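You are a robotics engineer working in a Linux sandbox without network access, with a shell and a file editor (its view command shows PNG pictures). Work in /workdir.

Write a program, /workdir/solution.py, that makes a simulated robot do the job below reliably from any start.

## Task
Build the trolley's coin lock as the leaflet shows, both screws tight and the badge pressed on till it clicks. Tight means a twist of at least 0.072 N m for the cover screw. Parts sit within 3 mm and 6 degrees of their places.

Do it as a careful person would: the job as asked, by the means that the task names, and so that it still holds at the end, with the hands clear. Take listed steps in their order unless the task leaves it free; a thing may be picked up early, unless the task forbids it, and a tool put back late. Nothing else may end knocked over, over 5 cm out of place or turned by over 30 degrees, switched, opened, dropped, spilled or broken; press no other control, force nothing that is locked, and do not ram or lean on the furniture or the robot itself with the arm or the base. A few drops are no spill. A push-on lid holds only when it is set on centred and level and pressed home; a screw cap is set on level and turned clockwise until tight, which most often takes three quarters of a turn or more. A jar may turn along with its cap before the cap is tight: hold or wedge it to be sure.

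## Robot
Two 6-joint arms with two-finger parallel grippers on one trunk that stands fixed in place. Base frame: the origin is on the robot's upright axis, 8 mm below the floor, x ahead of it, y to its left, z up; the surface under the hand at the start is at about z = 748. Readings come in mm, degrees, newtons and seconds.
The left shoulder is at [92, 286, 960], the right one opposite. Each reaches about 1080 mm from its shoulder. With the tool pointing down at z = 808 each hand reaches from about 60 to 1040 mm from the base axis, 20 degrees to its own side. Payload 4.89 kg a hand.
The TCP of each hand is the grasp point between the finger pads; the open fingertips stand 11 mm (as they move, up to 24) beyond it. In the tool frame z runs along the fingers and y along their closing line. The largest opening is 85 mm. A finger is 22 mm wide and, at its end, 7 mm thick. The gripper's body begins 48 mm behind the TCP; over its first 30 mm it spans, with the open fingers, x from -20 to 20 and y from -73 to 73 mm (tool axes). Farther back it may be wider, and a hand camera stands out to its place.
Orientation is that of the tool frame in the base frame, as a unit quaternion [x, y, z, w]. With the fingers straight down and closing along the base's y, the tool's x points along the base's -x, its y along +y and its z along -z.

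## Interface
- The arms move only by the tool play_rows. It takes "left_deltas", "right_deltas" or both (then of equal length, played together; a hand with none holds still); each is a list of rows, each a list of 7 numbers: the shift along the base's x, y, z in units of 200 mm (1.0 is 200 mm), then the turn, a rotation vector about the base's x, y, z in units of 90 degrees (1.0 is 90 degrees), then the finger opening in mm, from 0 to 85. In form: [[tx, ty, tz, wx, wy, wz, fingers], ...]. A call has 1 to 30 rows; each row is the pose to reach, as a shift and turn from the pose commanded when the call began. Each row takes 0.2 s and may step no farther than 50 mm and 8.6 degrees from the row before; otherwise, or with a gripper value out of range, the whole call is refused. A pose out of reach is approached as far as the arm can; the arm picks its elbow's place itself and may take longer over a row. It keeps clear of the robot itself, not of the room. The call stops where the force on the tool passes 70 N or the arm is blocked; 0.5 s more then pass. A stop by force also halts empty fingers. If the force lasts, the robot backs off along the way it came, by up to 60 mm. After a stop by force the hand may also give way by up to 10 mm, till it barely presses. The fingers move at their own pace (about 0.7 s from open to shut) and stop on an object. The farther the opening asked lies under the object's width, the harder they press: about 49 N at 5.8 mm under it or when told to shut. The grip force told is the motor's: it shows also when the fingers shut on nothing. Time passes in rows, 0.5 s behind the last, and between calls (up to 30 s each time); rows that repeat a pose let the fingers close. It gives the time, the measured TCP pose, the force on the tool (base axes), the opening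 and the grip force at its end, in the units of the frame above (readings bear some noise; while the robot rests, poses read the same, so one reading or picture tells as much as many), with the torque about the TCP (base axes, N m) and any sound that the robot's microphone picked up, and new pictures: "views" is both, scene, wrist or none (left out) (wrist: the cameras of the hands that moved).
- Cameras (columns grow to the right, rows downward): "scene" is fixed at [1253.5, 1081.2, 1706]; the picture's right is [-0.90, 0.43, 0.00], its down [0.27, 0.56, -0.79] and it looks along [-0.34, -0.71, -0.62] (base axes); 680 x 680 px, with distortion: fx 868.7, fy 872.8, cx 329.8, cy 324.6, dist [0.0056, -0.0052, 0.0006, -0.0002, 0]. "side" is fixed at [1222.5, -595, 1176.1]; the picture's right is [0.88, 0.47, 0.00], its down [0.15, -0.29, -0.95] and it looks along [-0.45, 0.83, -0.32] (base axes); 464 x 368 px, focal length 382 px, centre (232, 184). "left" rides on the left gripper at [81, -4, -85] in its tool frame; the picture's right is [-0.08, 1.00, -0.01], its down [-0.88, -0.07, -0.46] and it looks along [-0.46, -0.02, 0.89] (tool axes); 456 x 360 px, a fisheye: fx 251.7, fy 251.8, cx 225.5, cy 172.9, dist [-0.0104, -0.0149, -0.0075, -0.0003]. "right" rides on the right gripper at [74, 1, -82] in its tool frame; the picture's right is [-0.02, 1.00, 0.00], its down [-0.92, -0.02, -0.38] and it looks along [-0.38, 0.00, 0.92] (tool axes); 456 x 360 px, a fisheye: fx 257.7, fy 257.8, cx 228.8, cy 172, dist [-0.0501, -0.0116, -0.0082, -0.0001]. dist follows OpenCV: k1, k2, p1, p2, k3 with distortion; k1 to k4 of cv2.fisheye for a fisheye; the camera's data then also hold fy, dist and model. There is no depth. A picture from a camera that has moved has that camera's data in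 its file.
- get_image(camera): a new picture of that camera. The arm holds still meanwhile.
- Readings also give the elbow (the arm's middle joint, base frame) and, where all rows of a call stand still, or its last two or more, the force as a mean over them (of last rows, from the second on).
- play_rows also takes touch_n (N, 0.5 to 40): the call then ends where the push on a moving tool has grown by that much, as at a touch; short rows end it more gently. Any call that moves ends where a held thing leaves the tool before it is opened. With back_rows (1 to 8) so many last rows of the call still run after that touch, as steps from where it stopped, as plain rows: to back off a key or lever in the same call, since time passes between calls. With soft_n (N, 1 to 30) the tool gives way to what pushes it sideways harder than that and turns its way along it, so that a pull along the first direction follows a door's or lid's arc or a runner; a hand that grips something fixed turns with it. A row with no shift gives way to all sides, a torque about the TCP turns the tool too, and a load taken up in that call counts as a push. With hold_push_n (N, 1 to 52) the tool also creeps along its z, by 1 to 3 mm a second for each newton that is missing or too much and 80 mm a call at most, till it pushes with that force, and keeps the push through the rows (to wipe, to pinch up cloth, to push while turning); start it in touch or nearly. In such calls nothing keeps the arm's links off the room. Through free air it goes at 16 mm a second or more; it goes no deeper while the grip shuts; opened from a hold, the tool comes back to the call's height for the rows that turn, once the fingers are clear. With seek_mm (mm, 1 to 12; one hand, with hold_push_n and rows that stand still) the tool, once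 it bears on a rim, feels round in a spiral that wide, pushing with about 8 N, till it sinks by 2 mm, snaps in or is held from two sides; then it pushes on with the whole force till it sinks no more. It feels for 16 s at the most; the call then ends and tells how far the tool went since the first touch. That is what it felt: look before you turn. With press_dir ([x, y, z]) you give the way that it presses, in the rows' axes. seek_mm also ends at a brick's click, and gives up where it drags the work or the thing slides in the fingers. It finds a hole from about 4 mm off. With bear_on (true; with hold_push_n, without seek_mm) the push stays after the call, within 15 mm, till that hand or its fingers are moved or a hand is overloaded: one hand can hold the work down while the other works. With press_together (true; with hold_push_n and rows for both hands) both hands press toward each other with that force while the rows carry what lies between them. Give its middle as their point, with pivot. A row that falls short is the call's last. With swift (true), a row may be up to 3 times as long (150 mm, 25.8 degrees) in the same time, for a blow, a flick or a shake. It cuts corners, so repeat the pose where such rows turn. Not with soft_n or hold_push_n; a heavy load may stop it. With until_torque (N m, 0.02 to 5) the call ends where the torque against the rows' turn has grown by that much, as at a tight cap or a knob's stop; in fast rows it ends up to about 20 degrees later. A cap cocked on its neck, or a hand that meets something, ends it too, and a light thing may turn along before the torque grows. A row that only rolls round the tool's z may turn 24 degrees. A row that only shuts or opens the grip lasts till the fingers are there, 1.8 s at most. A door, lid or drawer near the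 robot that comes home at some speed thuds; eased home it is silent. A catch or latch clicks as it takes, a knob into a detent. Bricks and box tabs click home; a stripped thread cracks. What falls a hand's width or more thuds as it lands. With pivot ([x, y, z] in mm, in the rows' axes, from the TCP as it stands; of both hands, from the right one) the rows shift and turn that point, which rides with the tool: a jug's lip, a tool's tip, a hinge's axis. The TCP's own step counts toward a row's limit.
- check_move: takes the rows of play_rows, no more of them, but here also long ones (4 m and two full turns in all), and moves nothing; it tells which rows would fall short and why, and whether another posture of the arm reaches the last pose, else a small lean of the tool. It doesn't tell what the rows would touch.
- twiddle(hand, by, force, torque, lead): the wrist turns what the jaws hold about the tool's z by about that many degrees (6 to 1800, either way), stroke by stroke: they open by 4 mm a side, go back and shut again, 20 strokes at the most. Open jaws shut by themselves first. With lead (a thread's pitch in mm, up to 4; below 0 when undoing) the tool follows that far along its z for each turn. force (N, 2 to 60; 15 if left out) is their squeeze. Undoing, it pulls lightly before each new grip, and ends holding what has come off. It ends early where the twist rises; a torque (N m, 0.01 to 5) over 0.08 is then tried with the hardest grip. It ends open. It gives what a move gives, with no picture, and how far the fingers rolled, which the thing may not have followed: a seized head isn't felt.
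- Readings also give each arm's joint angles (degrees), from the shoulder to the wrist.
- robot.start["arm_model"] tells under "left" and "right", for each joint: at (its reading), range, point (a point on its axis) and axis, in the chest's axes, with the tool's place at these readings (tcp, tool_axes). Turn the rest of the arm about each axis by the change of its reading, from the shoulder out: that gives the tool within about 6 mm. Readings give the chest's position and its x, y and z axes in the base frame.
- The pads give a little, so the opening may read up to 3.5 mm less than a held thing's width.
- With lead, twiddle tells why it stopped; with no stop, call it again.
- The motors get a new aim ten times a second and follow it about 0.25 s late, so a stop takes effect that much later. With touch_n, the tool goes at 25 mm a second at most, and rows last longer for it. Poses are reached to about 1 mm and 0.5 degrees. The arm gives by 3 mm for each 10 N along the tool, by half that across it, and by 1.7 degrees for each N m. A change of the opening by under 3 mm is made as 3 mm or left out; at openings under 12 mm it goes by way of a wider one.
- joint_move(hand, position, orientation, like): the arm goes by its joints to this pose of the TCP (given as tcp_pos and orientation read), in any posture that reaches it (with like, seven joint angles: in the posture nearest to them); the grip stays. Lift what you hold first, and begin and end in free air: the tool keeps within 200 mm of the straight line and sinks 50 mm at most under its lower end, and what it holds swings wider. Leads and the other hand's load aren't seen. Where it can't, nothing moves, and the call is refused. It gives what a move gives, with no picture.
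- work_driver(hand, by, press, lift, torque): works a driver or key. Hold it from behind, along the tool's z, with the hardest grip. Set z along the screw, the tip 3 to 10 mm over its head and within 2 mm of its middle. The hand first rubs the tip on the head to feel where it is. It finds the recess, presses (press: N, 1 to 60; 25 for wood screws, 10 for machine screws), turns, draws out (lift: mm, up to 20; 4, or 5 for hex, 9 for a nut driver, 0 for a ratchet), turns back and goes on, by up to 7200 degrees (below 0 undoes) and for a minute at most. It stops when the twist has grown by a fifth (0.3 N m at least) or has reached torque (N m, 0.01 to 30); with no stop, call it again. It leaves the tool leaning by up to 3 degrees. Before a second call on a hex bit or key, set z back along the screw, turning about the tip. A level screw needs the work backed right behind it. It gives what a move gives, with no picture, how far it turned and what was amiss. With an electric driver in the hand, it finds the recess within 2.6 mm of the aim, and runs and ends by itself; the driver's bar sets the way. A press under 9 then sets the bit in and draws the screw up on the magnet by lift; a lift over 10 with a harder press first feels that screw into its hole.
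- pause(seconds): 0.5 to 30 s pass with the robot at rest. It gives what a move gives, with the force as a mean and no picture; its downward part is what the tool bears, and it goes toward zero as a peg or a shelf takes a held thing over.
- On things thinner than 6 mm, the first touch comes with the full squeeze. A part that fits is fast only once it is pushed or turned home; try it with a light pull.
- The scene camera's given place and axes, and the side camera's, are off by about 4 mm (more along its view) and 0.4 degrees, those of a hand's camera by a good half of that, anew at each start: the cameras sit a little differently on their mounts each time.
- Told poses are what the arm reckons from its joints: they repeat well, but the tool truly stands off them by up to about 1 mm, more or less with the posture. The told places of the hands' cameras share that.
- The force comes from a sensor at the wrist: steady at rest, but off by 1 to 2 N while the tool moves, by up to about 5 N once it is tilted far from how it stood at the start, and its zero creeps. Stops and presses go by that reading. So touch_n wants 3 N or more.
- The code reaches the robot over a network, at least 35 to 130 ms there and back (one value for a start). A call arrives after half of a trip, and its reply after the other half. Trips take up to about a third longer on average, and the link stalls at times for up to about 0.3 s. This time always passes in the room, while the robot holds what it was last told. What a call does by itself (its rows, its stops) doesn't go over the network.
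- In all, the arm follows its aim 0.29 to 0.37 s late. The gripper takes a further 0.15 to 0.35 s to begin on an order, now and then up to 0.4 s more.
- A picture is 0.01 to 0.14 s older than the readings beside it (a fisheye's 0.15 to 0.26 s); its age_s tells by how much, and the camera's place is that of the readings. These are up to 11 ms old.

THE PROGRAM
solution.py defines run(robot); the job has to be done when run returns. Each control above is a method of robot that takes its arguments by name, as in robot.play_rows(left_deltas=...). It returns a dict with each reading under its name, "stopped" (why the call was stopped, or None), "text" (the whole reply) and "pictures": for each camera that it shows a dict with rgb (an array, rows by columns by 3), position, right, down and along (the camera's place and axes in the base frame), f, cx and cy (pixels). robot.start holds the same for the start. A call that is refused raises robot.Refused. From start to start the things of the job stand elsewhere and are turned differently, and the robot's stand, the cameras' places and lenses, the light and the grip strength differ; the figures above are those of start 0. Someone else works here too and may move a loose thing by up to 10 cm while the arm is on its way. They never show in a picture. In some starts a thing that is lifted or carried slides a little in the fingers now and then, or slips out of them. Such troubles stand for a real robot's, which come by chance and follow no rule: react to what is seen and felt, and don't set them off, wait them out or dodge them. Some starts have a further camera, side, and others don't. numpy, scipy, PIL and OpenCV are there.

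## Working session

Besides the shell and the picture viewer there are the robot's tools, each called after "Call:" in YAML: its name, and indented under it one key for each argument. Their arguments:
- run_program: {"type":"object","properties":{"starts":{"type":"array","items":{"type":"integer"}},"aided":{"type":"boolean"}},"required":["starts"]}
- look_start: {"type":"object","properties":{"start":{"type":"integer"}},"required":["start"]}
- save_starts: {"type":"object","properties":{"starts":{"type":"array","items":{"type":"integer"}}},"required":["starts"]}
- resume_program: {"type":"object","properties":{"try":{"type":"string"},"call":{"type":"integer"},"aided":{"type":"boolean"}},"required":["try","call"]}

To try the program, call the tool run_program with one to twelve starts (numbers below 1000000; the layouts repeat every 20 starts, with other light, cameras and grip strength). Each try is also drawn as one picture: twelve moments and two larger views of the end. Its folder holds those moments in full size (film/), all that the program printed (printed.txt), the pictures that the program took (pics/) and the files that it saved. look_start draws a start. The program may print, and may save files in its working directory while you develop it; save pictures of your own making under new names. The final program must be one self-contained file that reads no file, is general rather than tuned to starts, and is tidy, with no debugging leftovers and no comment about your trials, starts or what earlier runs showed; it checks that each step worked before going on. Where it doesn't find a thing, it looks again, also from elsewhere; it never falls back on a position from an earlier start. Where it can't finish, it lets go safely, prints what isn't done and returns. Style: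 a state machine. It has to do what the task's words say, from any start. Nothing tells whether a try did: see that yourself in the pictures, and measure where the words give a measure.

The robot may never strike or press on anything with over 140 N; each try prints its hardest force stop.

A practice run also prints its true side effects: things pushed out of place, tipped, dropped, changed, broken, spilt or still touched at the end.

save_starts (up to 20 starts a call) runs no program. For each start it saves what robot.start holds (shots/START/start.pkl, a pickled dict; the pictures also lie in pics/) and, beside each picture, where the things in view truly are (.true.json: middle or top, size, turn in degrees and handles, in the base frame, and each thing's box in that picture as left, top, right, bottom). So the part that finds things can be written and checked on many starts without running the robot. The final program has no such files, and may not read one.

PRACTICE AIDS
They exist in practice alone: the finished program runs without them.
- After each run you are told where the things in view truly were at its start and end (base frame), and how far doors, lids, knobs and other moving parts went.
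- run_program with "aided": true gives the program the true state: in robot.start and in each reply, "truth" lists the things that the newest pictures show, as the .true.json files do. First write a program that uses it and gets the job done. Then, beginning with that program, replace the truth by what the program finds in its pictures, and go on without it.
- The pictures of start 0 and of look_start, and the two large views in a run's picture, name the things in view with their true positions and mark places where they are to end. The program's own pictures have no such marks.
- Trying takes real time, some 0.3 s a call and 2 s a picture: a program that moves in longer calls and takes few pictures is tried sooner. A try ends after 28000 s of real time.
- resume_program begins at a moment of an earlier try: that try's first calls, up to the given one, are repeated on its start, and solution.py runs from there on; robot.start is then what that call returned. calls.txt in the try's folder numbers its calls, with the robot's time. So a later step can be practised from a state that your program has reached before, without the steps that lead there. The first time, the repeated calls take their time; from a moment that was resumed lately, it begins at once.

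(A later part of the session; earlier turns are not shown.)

```bash
cd /workdir
cat dev/tracer.py; cat src/m_job.py
```

```text
"""runs the production job with logging: trace.txt (detail), log.pkl (pictures), fits.pkl"""
import lib,pickle,os,time,traceback,builtins
from lib import *
np.set_printoptions(suppress=True,precision=1,linewidth=200)
F=None; LOG=[]; FITS=[]; N=[0]; LAST={}; T0=time.time()
def tr(*a): print(*a,file=F,flush=True)
def vb(show,*a): tr(('' if show else '.')+a[0],*a[1:])
def f1(v): return '('+','.join(f'{x:.1f}'.replace('-0.0','0').replace('0.0','0') if abs(x)<.05 else f'{x:.1f}' for x in v)+')'
def d6(e): return f1(e[:3,3])+(f1(rotation_of(e)) if norm(rotation_of(e))>1 else '')
SKIP=r'(time_s|left_|right_|chest|taken|hardest press|stops so far|(left|right) joints allow|stopped in row.*as much as was asked|mean force|.*sank and bears again)'
JOB=None; WAT={}
def watch():
    h=JOB and JOB.hands
    if not h or not h.load or 'truth' not in LAST: WAT.clear(); return
    T=shift(*LAST[h.arm.hand+'_tcp_pos']); T[:3,:3]=Rotation.from_quat(LAST[h.arm.hand+'_orientation']).as_matrix(); k=h.load.kind
    c=[t for t in LAST['truth'] if t['name'] in(k.name,'electric cross '+k.name)]
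    if not c: return
    t=min(c,key=lambda t:norm(t['centre']-T[:3,3])); p=carry(inverse(T),t['centre']); ti=t.get('tilt',0)
    if 'p' not in WAT: WAT.update(p=p,t=ti)
    elif norm(p-WAT['p'])>2.5: vb(3.5<norm(p-WAT['p'])<25,'  SLID',N[0],f1(p-WAT['p']),'tilt',WAT['t'],ti); WAT.update(p=p,t=ti)
class Rec:
    def __init__(s,r): s.r=r; s.start=r.start; s.Refused=r.Refused; LAST.update(r.start)
    def __getattr__(s,n):
        if n.startswith('__'): raise AttributeError(n)
        f=getattr(s.r,n)
        def g(**k):
            N[0]+=1; r=f(**k); LAST.update(r)
            for l in r['text'].split('\n'):
                if not re.match(SKIP,l): vb(not re.match('turned|stopped: the twist|the (left|right) tool went|heard: (click|snap)$',l),'    >',l.split('; the commanded')[0][:330])
            watch()
            if n=='get_image':
                p=r['pictures'][k['camera']]; LOG.append(dict(tag=LAST.get('tag'),call=N[0],cam=k['camera'],pic=p,read={a:b for a,b in LAST.items() if a not in('pictures','arm_model','text')}))
            return r
        return g
def wrapm(cls,name,fn):
    old=getattr(cls,name); setattr(cls,name,functools.wraps(old)(lambda s,*a,**k:fn(old,s,*a,**k)))
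_fit=lib.fit; SUP=[]
def fit2(shape,guess,views,spread,reaches=(4,3,2,1.5),blinds=(),pivot=None):
    r=_fit(shape,guess,views,spread,reaches,blinds,pivot)
    if len(reaches)>2: SUP.append(r)
    return r
lib.fit=fit2
def name(sh): return next((k for k,v in vars(lib).items() if v is sh),None)
def rec(sh,T,views,what): FITS.extend(dict(view=v.idx,cam=v.pose,shape=name(sh),pose=T,what=what) for v in views)
def tru(kind,T,frame):
    m=carry(T,kind.shape.middle); c=[t for t in LAST.get('truth',[]) if t['name']==kind.name or t['name']=='electric cross '+kind.name]
    if kind is SCREWDRIVER: m=carry(T,[0,0,48.5]); c=[t for t in LAST.get('truth',[]) if t['name'].endswith('shaft')]
    if not c: return ''
    t=min(c,key=lambda t:norm(t['centre']-m)); return 'true'+f1((t['centre']-m)@frame[:3,:3])+f"y{wrap(t.get('yaw',0)-90-yaw_of(T),180):.0f}t{t.get('tilt')}"
def pl(old,s,poses,**k):
    r=old(s,poses,**k); e=inverse(s.aim)@s.tool
    if not k and (norm(e[:3,3])>1.4 or norm(rotation_of(e))>1): vb(norm(e[:3,3])>3 and LAST['tag'][:6]!='finish','  miss',N[0],d6(e),f1(s.reading('force')))
    return r
wrapm(Arm,'play',pl)
def look(old,s): v=old(s); v.idx=len(LOG)-1; return v
wrapm(Arm,'look',look)
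def mh(old,s,views,*a):
    H=s.housing; r=old(s,views,*a); vb(SUP[-1][1]<.5 or norm((H-s.housing)[:3,3])>1.6,f'  #{views[-1].idx} housing {SUP[-1][1]:.2f}',d6(inverse(H)@s.housing)); rec(HOUSING,s.housing,views,'housing'); return r
wrapm(Bench,'measure_housing',mh)
def cf(old,s,part,views,*a):
    P=part.pose; r=old(s,part,views,*a)
    if part is JOB.part or not r: (not r or SUP[-1][1]<.55) and tr(f'  #{views[-1].idx} confirm {part.kind.name} {SUP[-1][1]:.2f}','' if r else 'GONE',d6(inverse(P)@SUP[-1][0])); rec(part.kind.shape,SUP[-1][0],views[-1:],'confirm')
    return r
wrapm(Bench,'confirm',cf)
def se(old,s,views,*a):
    u=[p for p in s.loose() if not p.known]; r=old(s,views,*a); vb(len(u)<8 or not all(p.known for p in u),'  search',*[f'{p.kind.name.split()[-1]}'+(f'{p.middle[:2].round().astype(int)}{yaw_of(p.pose):.0f}/{tilt_of(p.pose):.0f}' if p.known else ' MISSING') for p in u])
    for p in u:
        if p.known: rec(p.kind.shape,p.pose,views[-1:],'search')
    return r
wrapm(Bench,'search',se)
def ml(old,s,view):
    P=inverse(s.way.grasp); k=s.load.kind; old(s,view); pt=s.way.hold.point
    fr=level(*view.tool[:3,3],math.degrees(math.atan2(-view.tool[0,1],view.tool[1,1]))); G=inverse(fr)@view.tool@P; T,su=SUP[-1]; ch=not np.allclose(P,s.in_hand) and k is not SCREWDRIVER
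    vb(ch or su<.45,f'  #{view.idx} load {su:.2f}','CH' if ch else '',f1(carry(T,pt)-carry(G,pt))+f1(rotation_of(T@inverse(G))),tru(k,view.tool@s.in_hand,fr)); rec(k.shape,view.tool@s.in_hand,[view],'load')
wrapm(Hands,'measure_load',ml)
def tk(old,s,part,way,*a):
    try: return old(s,part,way,*a)
    finally: vb(way.cost>60 or not s.load or abs(s.arm.width-way.hold.width)>1.2,f'  take {way.arm.hand} cost {way.cost:.0f}',way.arm.linkage.stance(way.start@way.grasp).round().astype(int),way.hold.point,f'w {s.arm.width if s.load else LAST["w"]:.1f}/{way.hold.width} F {s.arm.reading("finger_force")} closer {s.bench.closer}')
wrapm(Hands,'take',tk)
def gr(old,s,o): LAST['w']=s.width; return old(s,o)
wrapm(Arm,'grip',gr)
def dg(old,s,part,way):
    tr('  drag',way.arm.hand,round(way.cost),way.opening,way.arm.linkage.stance(way.start@way.grasp).round().astype(int),f1((way.goal-way.start)[:2,3])); return old(s,part,way)
wrapm(Hands,'drag',dg)
def lo(old,s,goal,*a,**k):
    r=old(s,goal,*a,**k); LAST['goal']=goal; LAST['n']=N[0]; vb(r>6.5 or r<-1.9,'  lower',f1((s.arm.tool-goal)[:3,3]),'F',f1(s.arm.reading('force'))); return r
wrapm(Hands,'lower',lo)
def rl(old,s,*a,**k):
    if 'goal' in LAST and N[0]>LAST['n']: e=inverse(LAST['goal'])@s.arm.tool; vb(norm(e[:3,3])>2.8 or norm(s.arm.reading('force')[:2])>6,'  release',f1((s.arm.tool-LAST['goal'])[:3,3]),'F',f1(s.arm.reading('force')))
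    return old(s,*a,**k)
wrapm(Hands,'release',rl)
def ru(old,s,part,views,m):
    r=sorted(old(s,part,views,m),key=lambda e:-e[1]); k=part.kind
    tr('  rummage',[v.idx for v in views],*[f'{me:.2f}@{carry(T,k.shape.middle).round().astype(int)}/{tilt_of(T):.0f}' for T,me in r[:3]],tru(k,r[0][0],np.eye(4)) if r else ''); r and rec(k.shape,r[0][0],views,'search'); return r
wrapm(Bench,'rummage',ru)
def si(old,s,part,goal,views):
    k=len(SUP); r=old(s,part,goal,views); e=inverse(goal)@part.pose
    vb(not r or norm(e[:3,3])>1.7 or norm(rotation_of(e))>2.5 or SUP[k][1]<.55,f'  #{views[-1].idx} sits {r}',*[f'{su:.2f}' for _,su in SUP[k:]],d6(e),tru(part.kind,goal,s.housing)); rec(part.kind.shape,part.pose,views,'inspect'); return r
wrapm(Bench,'sits',si)
DROP={}; DS={}
def br(old,s,goal,*a):
    k=s.load.kind.name.split()[-1]; rng=DS.setdefault('rng',np.random.default_rng(int(abs(s.bench.housing[0,3])*1000)))
    DS['armed']=id(s.load) not in DS and rng.random()<DROP.get(k,0); DS[id(s.load)]=1
    return old(s,goal,*a)
wrapm(Hands,'bring',br)
def dp(old,s,poses,**k):
    if not DS.get('armed'): return old(s,poses,**k)
    DS['armed']=False; n=int(DS['rng'].integers(1,min(len(poses),25))); chunk=(list(poses)+[poses[-1]]*5)[:n+4]; back=inverse(s.aim)
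    s.call('play_rows',**{s.hand+'_deltas':[np.r_[(p[:3,3]-s.aim[:3,3])/200,rotation_of(p@back)/90,s.opening if i<n else min(85,max(13,s.width+6))].tolist() for i,p in enumerate(chunk)]})
    s.call('pause',seconds=2); s.aim=s.tool; B=JOB.bench; kind=JOB.hands.load.kind
    c=[t for t in LAST.get('truth',[]) if t['name']==kind.name and not any(p.known and norm(p.middle-t['centre'])<4 for p in B.parts)]
    tr('  DROPPED at',f1(carry(inverse(B.housing),s.tool[:3,3]).round()),*[f"-> {carry(inverse(B.housing),t['centre']).round()} t{t.get('tilt')}" for t in c]); WAT.clear()
    raise Slipped('forced')
wrapm(Arm,'play',dp)
class P(pickle.Pickler):
    def persistent_id(s,o):
        if isinstance(o,Rec): return 'robot'
        if isinstance(o,(Kind,Shape)): return name(o)
        if isinstance(o,dict) and 'time_s' in o: return 'readings'
def state(old,s,*a):
    n=old.__name__; k=s.steps[0][0].name if s.steps else ''; LAST['tag']=f'{n} {k}'
    if n not in('next_step','go_on'): tr(f'@{n} {k.split()[-1] if k else k} {N[0]}')
    if n in('go_on','plan'):
        with open(f'state{N[0]}.pkl','wb') as f: P(f).dump((s,n))
    part=s.part; seat=s.steps[0][1] if s.steps else None
    try: return old(s,*a)
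    except Exception as e: vb(str(e)!='forced','  TROUBLE',str(e)[:110],*([] if isinstance(e,(Trouble,Hopeless)) else [traceback.format_exc()[-600:]])); raise
import inspect as _i
for n,f in list(vars(Job).items()):
    if _i.isfunction(f) and n not in('__init__','run','sighting') and not n.startswith('_'): wrapm(Job,n,state)
def main(robot,resume=None,body=None):
    global F,JOB
    F=open('trace.txt','w'); R=Rec(robot)
    try:
        if resume:
            rd=dict(robot.start)
            class U(pickle.Unpickler):
                def persistent_load(s,k): return R if k=='robot' else rd if k=='readings' else getattr(lib,k)
            JOB,n=U(open(resume,'rb')).load(); JOB.survey=getattr(JOB,n); N[0]=int(re.findall(r'state(\d+)',resume)[0])
        else: JOB=Job(R)
        body(JOB) if body else JOB.run()
    finally:
        pickle.dump(LOG,open('log.pkl','wb')); pickle.dump(FITS,open('fits.pkl','wb')); tr(f'END calls {N[0]} pics {len(LOG)} t {LAST["time_s"]:.0f} real {time.time()-T0:.0f}')
FLIP={}
_ms=lib.marks_shown
def ms(pose,views,crates):
    e=_ms(pose,views,crates); return -e if FLIP.get('on')==1 else e
lib.marks_shown=ms
def fl(old,s):
    if FLIP.get('want') and s.part and s.part.kind is LOCKING_SLIDE and not s.part.tipped and FLIP.get('on')==1 and s.shifts: FLIP['on']=2; tr('  FLIP off',tru(s.part.kind,s.part.pose,np.eye(4)))
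    return old(s)
wrapm(Job,'plan',fl)
# ---------------------------------------------------------------------------
# The job, as a state machine: each state does one thing and returns the next
# ---------------------------------------------------------------------------

MOST_TROUBLES = 10
MOST_PLANS = 30
HARDEST_PUSH = 52
PATCHES = [*[((x, 0, 0), 20) for x in (-40, 40)], *[((x, 0, -FLOOR_HEIGHT), 30) for x in (-45, 45)],
           *[((x, y, -FLOOR_HEIGHT), 60) for x in (-10, 140, 270) for y in range(-400, 401, 200) if x > 0 or y]]


class Hopeless(Exception):
    """The job can't be finished."""


def unmoved(before, part):
    """Whether a part is still about at the pose for which a way was planned."""
    change = part.pose @ inverse(before)
    return norm(carry(change, part.middle) - part.middle) < 4 and abs(yaw_of(change)) < 6 and tilt_of(change) < 30


def followed(way, before, part):
    """The way, moved along with its part from the pose that it was planned for."""
    start, now = carry(before, way.hold.point), carry(part.pose, way.hold.point)
    return replace(way, start=level(*now, yaw_of(part.pose @ inverse(before))) @ shift(*-start) @ way.start)


class Job:
    """slack are the seats of the screws still to tighten.

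    leads are the spots at which a search has already turned up the part of the present step,
    and jolted tells that something may have knocked against the seated parts.
    """

    def __init__(self, robot):
        self.hands, self.mishaps = Hands(robot), (Trouble, Hopeless, ValueError, robot.Refused)
        self.slack = [seat for kind, seat in STEPS if kind is COVER_SCREW]
        self.clicked, self.jolted, self.leads = False, False, []
        self.part = self.way = self.goal = None
        self.plans = self.shifts = self.surprises = self.tries = self.troubles = 0

    @property
    def bench(self):
        return self.hands.bench

    @property
    def steps(self):
        """The steps whose seats are still empty."""
        parts = self.bench.parts if self.bench else []
        return [(kind, seat) for kind, seat in STEPS if not any(np.array_equal(part.seat, seat) for part in parts)]

    def run(self):
        state = self.survey
        while state:
            try:
                state = state()
            except self.mishaps as trouble:
                print(f"Trouble: {trouble}")
                self.troubles, self.jolted = self.troubles + 1, True
                if isinstance(trouble, Slipped):
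                    self.hands.lose_load()
                state = self.give_up if isinstance(trouble, Hopeless) or self.troubles > MOST_TROUBLES else self.go_on

    def survey(self):
        self.hands.survey(self.troubles)
        return self.next_step

    def next_step(self):
        self.part, self.leads = None, []
        self.plans = self.shifts = self.surprises = self.troubles = 0
        for arm in self.hands.arms:
            arm.linkage.shunned.clear()
        return self.go_on

    def go_on(self):
        """Takes the present step up from where it stands."""
        load = self.hands.load
        if self.bench is None:
            return self.survey
        if load is self.bench.driver:
            return self.drive if self.slack else self.stow_driver
        if load:
            return self.seat if self.way.seats else self.set_down
        if self.slack and len(self.bench.seated(COVER_SCREW)) == len(SIDES):
            return self.fetch_driver
        if self.steps:
            return self.plan
        return self.finish if self.clicked else self.press_badge

    def plan(self):
        """Picks the part for this step and a way to bring it on toward its seat."""
        (kind, seat), bench = self.steps[0], self.bench
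        self.plans += 1
        if self.plans > MOST_PLANS:
            raise Hopeless(f"the {kind.name} couldn't be brought to its place")
        arms, goal = self.hands.arms, bench.housing @ seat
        self.part = self.part or min(bench.loose(kind), key=lambda part: Planner(arms, bench, part).effort(goal))
        if not self.part.known:
            return self.seek_part
        if self.jolted and bench.is_down(self.part) and not bench.cover:
            return self.recheck
        bench.keep_above_table(self.part)
        self.way = Planner(arms, bench, self.part).best_way(goal, 25 + 10 * self.shifts)
        if self.way is None:
            self.part.known = False
            raise Trouble(f"there is no way to take the {kind.name}")
        return self.approach

    def sighting(self, spot, radius, distance):
        """The likeliest pose of the lost part near a spot, and its merit, which is less where it was sought in vain."""
        found, views = [(None, 0)], self.hands.look_around(spot, radius, distance)
        for pose, merit in self.bench.rummage(self.part, views, spot) if views else []:
            doubts = sum(norm(lead - carry(pose, self.part.kind.shape.middle)) < 12 for lead in self.leads)
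            found.append((pose, merit - 0.05 * doubts))
        return max(found, key=lambda entry: entry[1])

    def seek_part(self):
        """Looks for a lost part where it last was and then ever farther off, and closely at whatever may be it."""
        part, bench, found = self.part, self.bench, []
        patches = [(np.r_[part.middle[:2], bench.table], 60)]
        patches += [(carry(bench.housing, spot), radius) for spot, radius in PATCHES]
        for count, (spot, radius) in enumerate(sorted(patches, key=lambda patch: norm((patch[0] - part.middle)[:2]))):
            pose, merit = self.sighting(spot, radius, 215)
            if merit > FAINT:
                found.append(self.sighting(carry(pose, part.kind.shape.middle), min(radius, 35), 160))
            if any(merit > max(CONVINCING, 0.6 - 0.05 * count) for _, merit in found):
                break
        part.pose, part.known = best_of(found, part.kind.name), True
        self.leads.append(part.middle)
        self.goal = self.steps[0][1]
        return self.inspect if in_place(part.kind.shape, part.pose, bench.housing @ self.goal) else self.plan

    def recheck(self):
        """Looks whether the parts in the open housing still sit; the step of one that doesn't is done anew."""
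        hands, bench, steps = self.hands, self.bench, len(self.steps)
        views = [hands.look_at(carry(bench.housing, spot), 160) for spot in ((5, -20, 5), (-30, 20, 5))]
        bench.measure_housing(views)
        for part in bench.parts:
            if part.seat is not None and max(bench.shown(part, view) for view in views) > 0.6:
                if not bench.sits(part, part.pose, views):
                    part.seat = None
        self.jolted = False
        return self.plan if len(self.steps) == steps else self.next_step

    def approach(self):
        """Looks at the part from above and from the hover, from where it is then taken."""
        hands, bench, part, way = self.hands, self.bench, self.part, self.way
        planned = part.pose
        hands.use(way.arm)
        if part.kind is LOCK_COVER and way.seats:
            # Once it is in the hand, the cover hides most of the housing.
            bench.measure_housing([hands.look_at(bench.housing[:3, 3], 160, like=way.goal @ way.grasp)])
        first = hands.look_at(part.middle, like=way.start @ way.grasp)
        bench.review(first)
        if not (part.known and unmoved(planned, part)):
            return self.reconsider
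        if way.drags:
            hands.drag(part, followed(way, planned, part))
            return self.look_again
        second = hands.hover_over(followed(way, planned, part))
        if not (bench.confirm(part, [second]) and bench.confirm(part, [first, second]) and unmoved(planned, part)):
            return self.reconsider
        self.tries = 0
        hands.take(part, followed(way, planned, part))
        return self.go_on

    def reconsider(self):
        """A part that is time and again not where it was thought may lie on another face, so it is sought anew."""
        self.surprises += 1
        self.part.known &= self.surprises % 3 > 0
        return self.plan

    def set_down(self):
        hands = self.hands
        if strains(hands.arm, self.way.goal @ self.way.grasp, self.way.opening, self.bench.obstacles())[0] == np.inf:
            return self.set_aside
        hands.bring(self.way.goal)
        hands.lower(self.way.goal @ hands.way.grasp, 14)
        hands.release()
        self.part.pose = self.bench.on_table(self.part, self.part.levelled)
        return self.look_again

    def look_again(self):
        """Sees where a shifted part has come to rest."""
        self.shifts += 1
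        self.bench.confirm(self.part, [self.hands.look_at(self.part.middle)], CERTAIN)
        return self.plan

    def seat(self):
        hands, bench, kind = self.hands, self.bench, self.part.kind
        in_housing = inverse(bench.housing) @ self.way.goal
        view = hands.bring(self.way.goal)
        bench.measure_housing([view], crates_for(kind.shape, view.tool @ hands.in_hand, 1))
        seat = self.steps[0][1]
        self.goal = seat @ turn(z=15 * round(yaw_of(in_housing) / 15))
        short = 4 * round((in_housing - seat)[2, 3] / 4) if kind is COVER_SCREW else 0
        goal, hands.arm.sounds = shift(z=short) @ bench.housing @ self.goal, ""
        self.tries += 1
        if self.tries > 2 + kind.threaded or not hands.can_hold_at(goal):
            return self.set_aside
        if kind.threaded:
            hands.thread(goal, kind.entry - short, self.tries - 1)
        else:
            hands.nest(goal)
        hands.release()
        return self.inspect

    def set_aside(self):
        """Finds a spot of the table for a part that has to be gripped anew."""
        ways = Planner(self.hands.arms, self.bench, self.part).set_downs(self.hands.way)
        if not ways:
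            raise Hopeless(f"the {self.part.kind.name} can't be put down")
        self.way = ways[0]
        return self.set_down

    def inspect(self):
        """Checks that the part sits in its place; if it doesn't, it is taken again."""
        hands, bench, part = self.hands, self.bench, self.part
        part.pose = bench.housing @ self.goal
        views = [hands.arm.look(), hands.look_at(part.middle, 160)]
        bench.measure_housing(views)
        if not bench.sits(part, bench.housing @ self.goal, views):
            raise Trouble(f"the {part.kind.name} doesn't sit in its place")
        part.seat = self.steps[0][1]
        if part.kind is LOCK_COVER:
            bench.measure_housing(views)
        return self.next_step

    def fetch_driver(self):
        hands, bench = self.hands, self.bench
        driver, planned = bench.driver, bench.driver.pose
        if not driver.known:
            raise Hopeless("the screwdriver is lost")
        heads = [carry(bench.housing @ seat, SCREW_HEAD) for seat in self.slack]
        way = next(iter(driver_pickings(hands.arms, driver.levelled, heads, bench.obstacles(driver))), None)
        if way is None:
            raise Hopeless("there is no way to bring the screwdriver to the screws")
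        hands.use(way.arm)
        first = hands.look_at(carry(driver.pose, way.hold.point), 230 + 20 * self.troubles, like=way.start @ way.grasp)
        views = [first, hands.hover_over(way, DRIVER_LIFT)]
        if not bench.confirm(driver, views):
            driver.known = True
            driver.pose = find_driver(Sweep(views, planned[:2, 3], 200, 2), bench.table)
            raise Trouble("the screwdriver has been moved")
        hands.take(driver, followed(way, planned, driver))
        hands.measure_load(hands.arm.look())
        bench.socket = upright(hands.taken_at @ hands.in_hand, (0, 0, SCREWDRIVER.entry))
        return self.next_step

    def drive(self):
        """Runs a screw in till the driver's clutch clicks."""
        hands, bench, arm = self.hands, self.bench, self.hands.arm
        head = carry(bench.housing @ self.slack[0], SCREW_HEAD)
        goal = driver_over(arm, hands.way.grasp, head, bench.obstacles())[1]
        view = hands.bring(goal, DRIVER_HOVER)
        bench.measure_housing([view], crates_for(DRIVER, view.tool @ hands.in_hand, 1))
        aside = arm.aim[:3, :2] @ around(2.5, 4)[self.troubles]
        tool = shift(*carry(bench.housing @ self.slack[0], SCREW_HEAD) - head + aside) @ goal @ inverse(hands.in_hand)
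        arm.move(shift(z=12) @ tool, step=6)
        if arm.feel(shift(z=6) @ tool):
            arm.move(shift(z=5) @ arm.aim)
        arm.sounds = ""
        stopped = arm.call("work_driver", hand=arm.hand, by=7200, press=10, lift=4, torque=0.3)
        arm.aim = arm.tool
        depth = tool[2, 3] - arm.tool[2, 3]
        hands.rise()
        if "click" not in arm.sounds or not 1 < depth < 11:
            raise Trouble(f"the screw didn't come tight ({stopped})")
        self.slack.pop(0)
        return self.next_step

    def stow_driver(self):
        hands = self.hands
        hands.bring(self.bench.socket, DRIVER_LIFT)
        hands.thread(self.bench.socket, SCREWDRIVER.entry, self.troubles)
        hands.release()
        return self.next_step

    def press_badge(self):
        """Presses on the badge with the shut fingers, ever harder, till it clicks."""
        hands, arm, badge = self.hands, self.hands.arm, self.bench.seated(COIN_BADGE)[0]
        hands.rise()
        arm.grip(0)
        top = carry(self.bench.housing @ badge.seat, [0, 0, BADGE.high[2] + fingertip(0)])
        tool = level(*top, arm.linkage.stance(arm.aim)[3]) @ DOWN
        hands.go(shift(z=HOVER) @ tool)
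        hands.hover = arm.aim[2, 3]
        arm.move(shift(z=8) @ tool, step=12)
        arm.feel(shift(z=-5) @ tool)
        for force in (20, 35, HARDEST_PUSH, HARDEST_PUSH, 55, 58, 61):
            if force <= HARDEST_PUSH:
                arm.rest(10, hold_push_n=force, soft_n=2)
            else:
                arm.play([shift(z=-np.clip(0.35 * (force - arm.reading("force")[2]), 0, 2)) @ arm.aim] * 3)
                arm.aim = arm.tool
            self.clicked = "snap" in arm.sounds or "click" in arm.sounds
            if self.clicked:
                break
        arm.ease()
        if not self.clicked:
            raise Trouble("the badge didn't click")
        return self.finish

    def give_up(self):
        """Puts back what is held, and says what is left to do."""
        hands = self.hands
        if hands.load:
            with contextlib.suppress(*self.mishaps):
                hands.bring(hands.taken_at @ hands.in_hand, DRIVER_LIFT if hands.load is self.bench.driver else HOVER)
            with contextlib.suppress(*self.mishaps):
                hands.let_down()
        undone = [f"seat the {kind.name}" for kind, _ in self.steps] + ["tighten a cover screw"] * len(self.slack)
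        print("Not done:", ", ".join(undone + ["press the badge on"]))
        return self.finish

    def finish(self):
        """Takes the hand clear of the work."""
        if self.bench:
            with contextlib.suppress(*self.mishaps):
                self.hands.park()


def run(robot):
    Job(robot).run()
```

```bash
cd /workdir && cat src/h_parts.py src/i_grasps.py
```

```text
# ---------------------------------------------------------------------------
# The kinds of part, how the fingers may hold them, and the leaflet's steps
# ---------------------------------------------------------------------------

STANDING = np.eye(4)
LOWEST_TIPS = 0.7
LENGTHWISE, ACROSS, ENDWISE = (1, 0, 0), (0, 1, 0), (0, 0, 1)
UNSEEN = math.inf


@dataclass(frozen=True)
class Hold:
    """A patch of a part for the pads, which close along line.

    They reach past its point by up to reach, but while the part stands, no farther down than to the height tips.
    """

    point: tuple
    line: tuple
    width: float
    tips: float = 2.5
    cost: float = 0.0
    squeeze: float = 7.0
    most_lean: float = 90.0
    reach: float = 22.0

    def closing(self, pose):
        """The direction in which the pads close, for a pose of the part."""
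        return pose[:3, :3] @ self.line

    def suits(self, rest, lean):
        return abs(self.closing(rest)[2]) < 0.2 and abs(lean) <= self.most_lean

    def grasp(self, flip, lean, rest=STANDING):
        """The tool's pose in the part's frame, leant about the closing line; rest is how the part lies."""
        point, (x, y, _) = carry(rest, self.point), self.closing(rest)
        depth, angle = point[2] - (LOWEST_TIPS if tilt_of(rest) else self.tips), math.radians(abs(lean))
        inset = min(PAD_HALF_WIDTH, 0.4 * depth / max(math.sin(angle), 1e-6))
        behind = min((depth - inset * math.sin(angle)) / math.cos(angle), self.reach)
        on_pad = shift(math.copysign(PAD_HALF_WIDTH - inset, -lean), 0, fingertip(self.width) - behind)
        yaw = math.degrees(math.atan2(-x, y)) + flip
        return inverse(rest) @ level(*point, yaw) @ turn(y=lean) @ DOWN @ inverse(on_pad)


@dataclass(eq=False)
class Kind:
    """A kind of part.

    holds serve to seat it, other_holds only to shift it or set it upright. It looks the same turned by any of
    its turns, and may come to lie with any of ups pointing up. It enters its seat at the height entry, which
    for a threaded one is a pin, a hole or a rim. It may stand askew by sway degrees. Seen in the fingers, a
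    change of its pose counts only where it passes the blur given for that shift or turn.
    """

    name: str
    shape: Shape
    holds: list
    other_holds: list = field(default_factory=list)
    turns: tuple = (0,)
    ups: tuple = ()
    entry: float = POCKET_DEPTH
    threaded: bool = False
    sway: float = 0.01
    blur: tuple = (2, 2, 1.8, 6, 6, 3)

    def rests(self):
        return [STANDING, *map(self.shape.resting, self.ups)]


ANY_WAY = tuple(range(0, 180, 15))
FRONT, BACK, LEFT, RIGHT, UNDERSIDE = (1, 0, 0), (-1, 0, 0), (0, 1, 0), (0, -1, 0), (0, 0, -1)
CHAIN_ANCHOR = Kind(
    "chain anchor", ANCHOR, [Hold((0, 0, 11.5), ACROSS, 16, 6.5)],
    [Hold((0, 0, 9), ACROSS, 16), Hold((-12, 0, 7.5), LENGTHWISE, 36, cost=30, squeeze=3),
     Hold((-24, 0, 7.5), ACROSS, 12.7, cost=40), Hold((0, 0, 7.5), ENDWISE, 15)], ups=(LEFT, BACK))
LOCKING_SLIDE = Kind(
    "locking slide", SLIDE, [Hold((-7, 0, 11.5), ACROSS, 10, 6.5)],
    [*[Hold((x, 0, 9), ACROSS, 10, cost=abs(x) / 2) for x in (-12, 0, 12)], Hold((0, 0, 9), LENGTHWISE, 36),
     Hold((0, 0, 7.5), ENDWISE, 15)], (0, 180), (LEFT, UNDERSIDE))
PAWL_BUFFER = Kind(
    "pawl buffer", BUFFER, [Hold((0, 0, 13.5), ACROSS, 8, 10)], [Hold((0, 0, 8), ENDWISE, 16)], ANY_WAY, (FRONT,),
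    sway=4, blur=(2, 2, 2.5, 6, 11, UNSEEN))
LOCK_PAWL = Kind(
    "pawl", PAWL, [Hold((-12, side * 7.5, 8), LENGTHWISE, 36, 4, squeeze=3, most_lean=6) for side in SIDES],
    [Hold((-12, 0, 6.5), LENGTHWISE, 36, squeeze=3), Hold((0, 0, 6.5), ACROSS, 12), Hold((-18, 0, 6.5), ACROSS, 7),
     *[Hold((x, 0, 5.2), ENDWISE, 10.4) for x in (0, -18)]],
    ups=((0.11, 1, 0), (0.11, -1, 0)), entry=16, threaded=True, blur=(2, 2, 1.8, 6, 6, 1.5))
GUIDE_PLATE = Kind(
    "guide plate", PLATE, [Hold((-15, 0, 7), ACROSS, 2, 3.4)],
    [Hold((-12, side * 9, 1), LENGTHWISE, 35.7, LOWEST_TIPS, cost=80, squeeze=3) for side in SIDES],
    ups=[(0, side * y, z) for side in SIDES for y, z in ((0.47, -0.88), (0.85, 0.53))], entry=6)
COIN_DRAWER = Kind(
    "coin drawer", DRAWER, [Hold((5, 0, 11.5), ACROSS, 28, 6.5)],
    [*[Hold((x, 0, 10), ACROSS, 28, cost=abs(x - 8) / 2) for x in (-8, 10, 28)], Hold((10.8, 0, 10), LENGTHWISE, 61),
     Hold((5, 0, 7.3), ENDWISE, 14.6)], ups=(LEFT, RIGHT, UNDERSIDE))
LOCK_COVER = Kind(
    "lock cover", COVER, [Hold((x, 0, 17), ACROSS, 58, 6, abs(x) / 3) for x in (0, -15, 15, -30, 30, 42)],
    [Hold((x, 0, 15), ACROSS, 58, 3, abs(x) / 3) for x in (-42, 42)]
    + [Hold((x, side * y, 4), line, 2.6, cost=50, reach=10) for side in SIDES
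       for x, y, line in ((-38, 27.7, ACROSS), (-8, 27.7, ACROSS), (38, 27.7, ACROSS), (-56.7, 12, LENGTHWISE))],
    ups=(FRONT, (-0.043, 0, -1)), entry=3.5, threaded=True)
COVER_SCREW = Kind(
    "cover screw", SCREW, [Hold((0, 0, 31.5), ACROSS, 8.7, 26.5)], [Hold((0, 0, 16.5), ENDWISE, 33, squeeze=4)],
    ANY_WAY, ((1, 0, 0.08),), entry=24.5, threaded=True, sway=3, blur=(2, 2, UNSEEN, 2, 3, UNSEEN))
COIN_BADGE = Kind(
    "coin badge", BADGE, [Hold((0, 0, 8.5), ACROSS, 34, 5), Hold((0, 0, 8.5), LENGTHWISE, 24, 5)],
    [Hold((0, 0, 7), ACROSS, 34), Hold((0, 0, 7), LENGTHWISE, 24), Hold((0, 0, 5.5), ENDWISE, 11)],
    ups=(FRONT, BACK, UNDERSIDE))
SCREWDRIVER = Kind(
    "screwdriver", DRIVER, [Hold((0, 0, 185), ACROSS, 45, 163, squeeze=45)], turns=(0, 180),
    entry=64, threaded=True, sway=1, blur=(0, 0, 0, 0, 0, UNSEEN))

SCREW_HEAD = (0, 0, 33)
STEPS = [(CHAIN_ANCHOR, shift(-44, 0, -POCKET_DEPTH)), (LOCKING_SLIDE, shift(-12, 0, -POCKET_DEPTH)),
         *[(PAWL_BUFFER, shift(-24, side * 21.2, -POCKET_DEPTH)) for side in SIDES],
         *[(LOCK_PAWL, shift(-2, side * 12.5, 0)) for side in SIDES],
         (GUIDE_PLATE, shift(-2, 0, 10.4)), (COIN_DRAWER, shift(33, 0, -POCKET_DEPTH)), (LOCK_COVER, shift()),
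         *[(COVER_SCREW, shift(17, side * 20, -0.5)) for side in SIDES], (COIN_BADGE, shift(-26, 0, 24))]
# ---------------------------------------------------------------------------
# Choosing an arm and a grasp
# ---------------------------------------------------------------------------

HOVER = 42.0
PICK_PLAY = 12.0
RELEASE_PLAY = 5.0
LEAST_OPENING = 13.0
HOLD_SLACK = 2.5
DRAG_HOVER = 5.0
DRIVER_LIFT = 80.0
DRIVER_HOVER = 18.0
SLIGHT_LEANS = range(-15, 16, 3)
WIDE_LEANS = range(-66, 67, 6)


@dataclass(eq=False)
class Way:
    """A way to carry or drag a part from start to goal, which may be its seat.

    grasp is the tool's pose in the part's frame.
    """

    cost: float
    arm: Arm
    hold: Hold
    grasp: np.ndarray
    opening: float
    start: np.ndarray = None
    goal: np.ndarray = None
    seats: bool = False
    drags: bool = False


def strains(arm, tools, opening, crates, hover=HOVER, shut=None):
    """How awkward it is to work at each tool pose and to hover over it; infinite where it can't be done."""
    tools = np.asarray(tools).reshape(-1, 4, 4)
    balls = arm.balls(opening and max(opening, LEAST_OPENING))
    costs = 0.7 * np.maximum(0, 20 - arm.linkage.solve(tools)[0])
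    for rise, riders in [(0, balls), (hover, balls), (hover / 3, balls)] + ([(0, arm.balls(shut))] if shut else []):
        open_yet = np.flatnonzero(costs < np.inf)
        costs[open_yet[clearances(arm.linkage, shift(z=rise) @ tools[open_yet], riders, crates) < 0.4]] = np.inf
    open_yet = costs < np.inf
    costs[open_yet] += np.maximum(0, 12 - clearances(arm.linkage, tools[open_yet], balls[balls[:, 3] > 5], crates))
    return costs


def best_first(ways):
    return sorted((way for way in ways if way.cost < np.inf), key=lambda way: way.cost)


def bars_itself(shape, pose, way):
    """Whether a thing at a pose would itself keep the open gripper from coming down to the way's grasp."""
    balls, back = way.arm.balls(way.opening), inverse(pose)
    undersides = carry(pose @ way.grasp, balls[:, None, :3]) + balls[:, 3:, None] * unit(np.insert(around(2), 2, -1, 1))
    return shape.hides(carry(back, undersides.reshape(-1, 3)), 1e5 * back[:3, 2]).any()


def pickings(ways, starts, crates, hover=HOVER):
    """Those of the ways that can take the part up, for each pose in starts."""
    found, groups = [], {}
    for way in ways:
        groups.setdefault((way.arm, way.opening, way.hold.width), []).append(way)
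    for (arm, opening, width), group in groups.items():
        pairs = list(itertools.product(group, starts))
        costs = strains(arm, [start @ way.grasp for way, start in pairs], opening, crates, hover, width)
        found += [replace(way, cost=way.cost + cost, start=start) for (way, start), cost in zip(pairs, costs)]
    return best_first(found)


class Planner:
    """Finds ways to bring one part to its seat, if need be by way of other spots of the table."""

    def __init__(self, arms, bench, part):
        self.arms, self.bench, self.part, self.kind = arms, bench, part, part.kind
        self.pose, self.rest, self.crates = part.levelled, part.rest, bench.obstacles(part)
        self.starts = [self.pose] if part.tipped else [self.pose @ turn(z=angle) for angle in part.kind.turns]

    def effort(self, seat):
        """The cost of seating the part straight from where it is."""
        ways = pickings(self.seatings(seat), self.starts, self.crates)
        return (ways[0].cost if ways else 1000) + 1000 * (not self.part.known)

    def best_way(self, seat, bearable):
        """The next thing to do with the part, as far from the leaflet as can be; or None."""
        for self.bench.closer in (0, 4, 8, 12):
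            self.crates = self.bench.obstacles(self.part)
            way = self.next_way(seat, bearable)
            if way:
                return way
        return None

    def next_way(self, seat, bearable):
        """A way to seat the part or to set it upright, or to shift it first where the cost of that isn't bearable."""
        if self.bench.is_overhung(self.part) and (way := self.dragging()):
            return way
        if not self.part.tipped:
            ways = self.seatings(seat)
        else:
            ways, bearable = self.droppings(seat) if self.kind is COVER_SCREW else self.rightings(), bearable + 90
        direct = next(iter(pickings(ways, self.starts, self.crates)), None)
        if ways and (direct is None or direct.cost > bearable or self.bench.is_perched(self.part)):
            return self.shifting(ways) or direct or self.dragging()
        return direct

    def grasps(self, holds, leans):
        """The ways to set the fingers on the part as it lies."""
        ways = [Way(hold.cost + abs(lean), arm, hold, hold.grasp(flip, lean, self.rest), hold.width + PICK_PLAY)
                for arm, hold, flip, lean in itertools.product(self.arms, holds, (0, 180), leans)
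                if hold.suits(self.rest, lean)]
        return [way for way in ways if not bars_itself(self.kind.shape, self.rest, way)]

    def all_grasps(self):
        return self.grasps(self.kind.holds + self.kind.other_holds, WIDE_LEANS)

    def placings(self, grasps, goals, ground=-np.inf):
        """For each grasp, the best of some goals (poses with costs) to hold the part at.

        Where the pads would there reach below the ground, they take it farther up, and let it go from a little higher.
        """
        ways, (poses, extras) = [], map(np.array, zip(*goals))
        for way in grasps:
            tool, opening = poses[0] @ way.grasp, way.hold.width + RELEASE_PLAY
            before, lean = norm(lean_of(self.rest @ way.grasp)), norm(lean_of(tool))
            fits = way.hold.suits(poses[0], 0) and lean < WIDE_LEANS.stop
            if fits and not bars_itself(self.kind.shape, poses[0], way):
                rise = max(0, ground + LOWEST_TIPS - lowest_tip(tool, opening)[2])
                drop = max(0, rise - HOLD_SLACK)
                grasp, raised = inverse(poses[0]) @ shift(z=rise - drop) @ tool, shift(z=drop) @ poses
                costs = extras + strains(way.arm, raised @ grasp, opening, self.crates)
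                cost = way.cost + costs.min() + max(0, lean - before) + rise + 3 * drop
                ways.append(replace(way, cost=cost, grasp=grasp, goal=raised[costs.argmin()]))
        return best_first(ways)

    def seatings(self, seat):
        goals = [(seat @ turn(z=angle), 0) for angle in self.kind.turns]
        return [replace(way, seats=True) for way in self.placings(self.grasps(self.kind.holds, SLIGHT_LEANS), goals)]

    def droppings(self, seat):
        """The ways to bring a lying screw into its hole, as deep as the fingers allow."""
        goals = [(seat @ level(0, 0, z, angle), 3 * z) for z in range(0, 17, 4) for angle in range(0, 360, 15)]
        return [replace(way, seats=True) for way in self.placings(self.grasps(self.kind.holds, WIDE_LEANS), goals)]

    def rightings(self):
        """The ways to roll a part on toward standing upright."""
        for rest in self.kind.rests:
            if tilt_of(rest) < tilt_of(self.rest) - 45 and tilt_of(rest @ inverse(self.rest)) < 110:
                pose = shift(*(self.part.middle - carry(rest, self.kind.shape.middle))[:2], self.bench.table) @ rest
                goals = self.free_spots(pose, around(50, 100, 160), range(0, 360, 45))
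                ways = goals and self.placings(self.all_grasps, goals, self.bench.table)
                if ways:
                    return ways
        return []

    def free_spots(self, pose, offsets, angles):
        """Poses on the table to which the part may be shifted and turned, with their costs."""
        moves = [(x, y, 0, 0, 0, angle) for x, y in offsets for angle in angles]
        goals = [nudged(self.bench.on_table(self.part, pose), move, self.kind.shape.middle) for move in moves]
        return [(goal, 0.06 * norm(move) + 0.3 * (40 - room))
                for goal, move, room in zip(goals, moves, self.bench.room_for(self.part, goals))
                if room > 18 and norm((goal - self.bench.housing)[:3, 3]) < 320]

    def liftings(self, pose, skews=range(-42, 43, 6)):
        """All ways to take the part up from a pose, also leant far, or askew so that the closing fingers turn it."""
        found = []
        for hold, skew in itertools.product(self.kind.holds + self.kind.other_holds, skews):
            slant = math.radians(abs(skew))
            opening = hold.width / math.cos(slant) + 2.5 * PAD_HALF_WIDTH * math.tan(slant) + PICK_PLAY
            if opening <= WIDEST:
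                cost = 2 * hold.tips + abs(skew) + 0.03 * skew**2
                ways = [replace(way, cost=way.cost + cost, opening=opening)
                        for way in self.all_grasps if way.hold is hold]
                found += pickings(ways, [nudged(pose, (0, 0, 0, 0, 0, skew), hold.point)], self.crates)
        return best_first(found)

    def set_downs(self, way):
        """The ways to put the part, once it is taken in some way, down on the table."""
        goals = self.free_spots(way.start, around(35, 65, 100, 140, 190, 250), (20, -20, *range(-135, 181, 45)))
        costs = strains(way.arm, [goal @ way.grasp for goal, _ in goals], way.opening, self.crates)
        return best_first(replace(way, cost=way.cost + cost + strain, goal=goal, seats=False)
                          for (goal, cost), strain in zip(goals, costs))

    def shifting(self, next_ways):
        """A way to move the part to a spot from which one of the next ways is easier, or None."""
        groups, found = {}, []
        for way in next_ways:
            groups.setdefault((way.arm, *np.round(way.grasp[:3, 1])), []).append(way)
        favourites = [way for ways in groups.values() for way in ways[:3]]
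        for lifting in self.liftings(self.pose)[:8]:
            ways = self.set_downs(lifting)
            sequels = pickings(favourites, [way.goal for way in ways], self.crates)
            onward = {id(way.start): way.cost for way in reversed(sequels)}
            for way in ways:
                way.cost += onward.get(id(way.goal), 150 + 0.3 * norm((way.goal - self.bench.housing)[:3, 3]))
            found += ways
            if onward:
                break
        return min(found, key=lambda way: way.cost, default=None)

    def touches(self, arm, opening):
        """The ways to set a fingertip on the part's top.

        Shut fingers lean over their narrow side, open ones over one finger.
        """
        points = carry(self.pose, self.kind.shape.points)
        tops = points[points[:, 2] > points[:, 2].max() - 2.5]
        middle = np.r_[tops[:, :2].mean(0), tops[:, 2].max()]
        ways = []
        for point in [middle, *(middle + tops[[*tops[:, :2].argmin(0), *tops[:, :2].argmax(0)]]) / 2]:
            hold = Hold(carry(inverse(self.pose), point), ACROSS, opening)
            for yaw, lean in itertools.product(range(0, 360, 20), range(-60, 61, 10)):
                tool = turn(z=yaw) @ (turn(x=lean) if opening else turn(y=lean)) @ DOWN
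                grasp = inverse(self.pose) @ shift(*point - lowest_tip(tool, opening)) @ tool
                if abs(lean) > opening / 5 or not opening:
                    ways.append(Way(abs(lean) + 2 * norm(point - middle), arm, hold, grasp, opening, drags=True))
        return pickings(ways, [self.pose], self.crates, DRAG_HOVER)

    def dragging(self):
        """A way to draw the part over the table out into the open, or None."""
        if not self.bench.is_down(self.part):
            return None
        pulls, found = [], []
        for pull in around(12, 30, 55, 85)[1:] @ self.bench.housing[:2, :2].T:
            path = np.array([shift(*pull * part) @ self.pose for part in np.linspace(0, 1, 6)])
            gaps, far = self.bench.room_for(self.part, path, [0]), norm((path[-1] - self.bench.housing)[:2, 3])
            if gaps.min() > min(gaps[0], 1) - 1:
                gain = 2 * self.bench.room_for(self.part, path[-1:])[0] + 60 * bool(self.liftings(path[-1], [0]))
                stretch = min(norm(path[-1, :2, 3] - arm.linkage.base[:2]) for arm in self.arms)
                pulls.append((path, 0.2 * norm(pull) + 0.3 * max(far - 150, 0) + max(stretch - 850, 0) - gain))
        for arm, opening in itertools.product(self.arms, (0, WIDEST)):
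            touches = self.touches(arm, opening)[:80]
            for path, cost in pulls:
                ways = pickings(touches, path[-1:], self.crates)
                for pose in path[1:-1]:
                    ways = pickings(ways, [pose], self.crates, DRAG_HOVER)
                found += [replace(way, cost=way.cost + cost, start=self.pose, goal=path[-1]) for way in ways[:1]]
        return min(found, key=lambda way: way.cost, default=None)


def driver_over(arm, grasp, point, crates):
    """The strain and the pose for holding the screwdriver with its tip at a point, as upright as the arm can."""
    x, y = unit(point[:2] - arm.linkage.base[:2])
    choices = list(itertools.product(range(-90, 91, 10), range(9)))
    poses = np.array([shift(*point) @ turn(lean * y, -lean * x) @ turn(z=yaw) for yaw, lean in choices])
    costs = strains(arm, poses @ grasp, SCREWDRIVER.holds[0].width, crates, DRIVER_HOVER) + np.abs(choices) @ [0.03, 6]
    return costs.min(), poses[costs.argmin()]


def driver_pickings(arms, pose, heads, crates):
    """The ways to take the screwdriver from its block so that it can be set on all the screws' heads."""
    ways, hold = [], SCREWDRIVER.holds[0]
    for arm, flip in itertools.product(arms, (0, 180)):
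        way = Way(0, arm, hold, hold.grasp(flip, 0), hold.width + 2 * PICK_PLAY, pose)
        way.cost += strains(arm, pose @ way.grasp, way.opening, crates, DRIVER_LIFT)[0]
        way.cost += max(driver_over(arm, way.grasp, head, crates)[0] for head in heads) + flip / 20
        ways.append(way)
    return best_first(ways)
```

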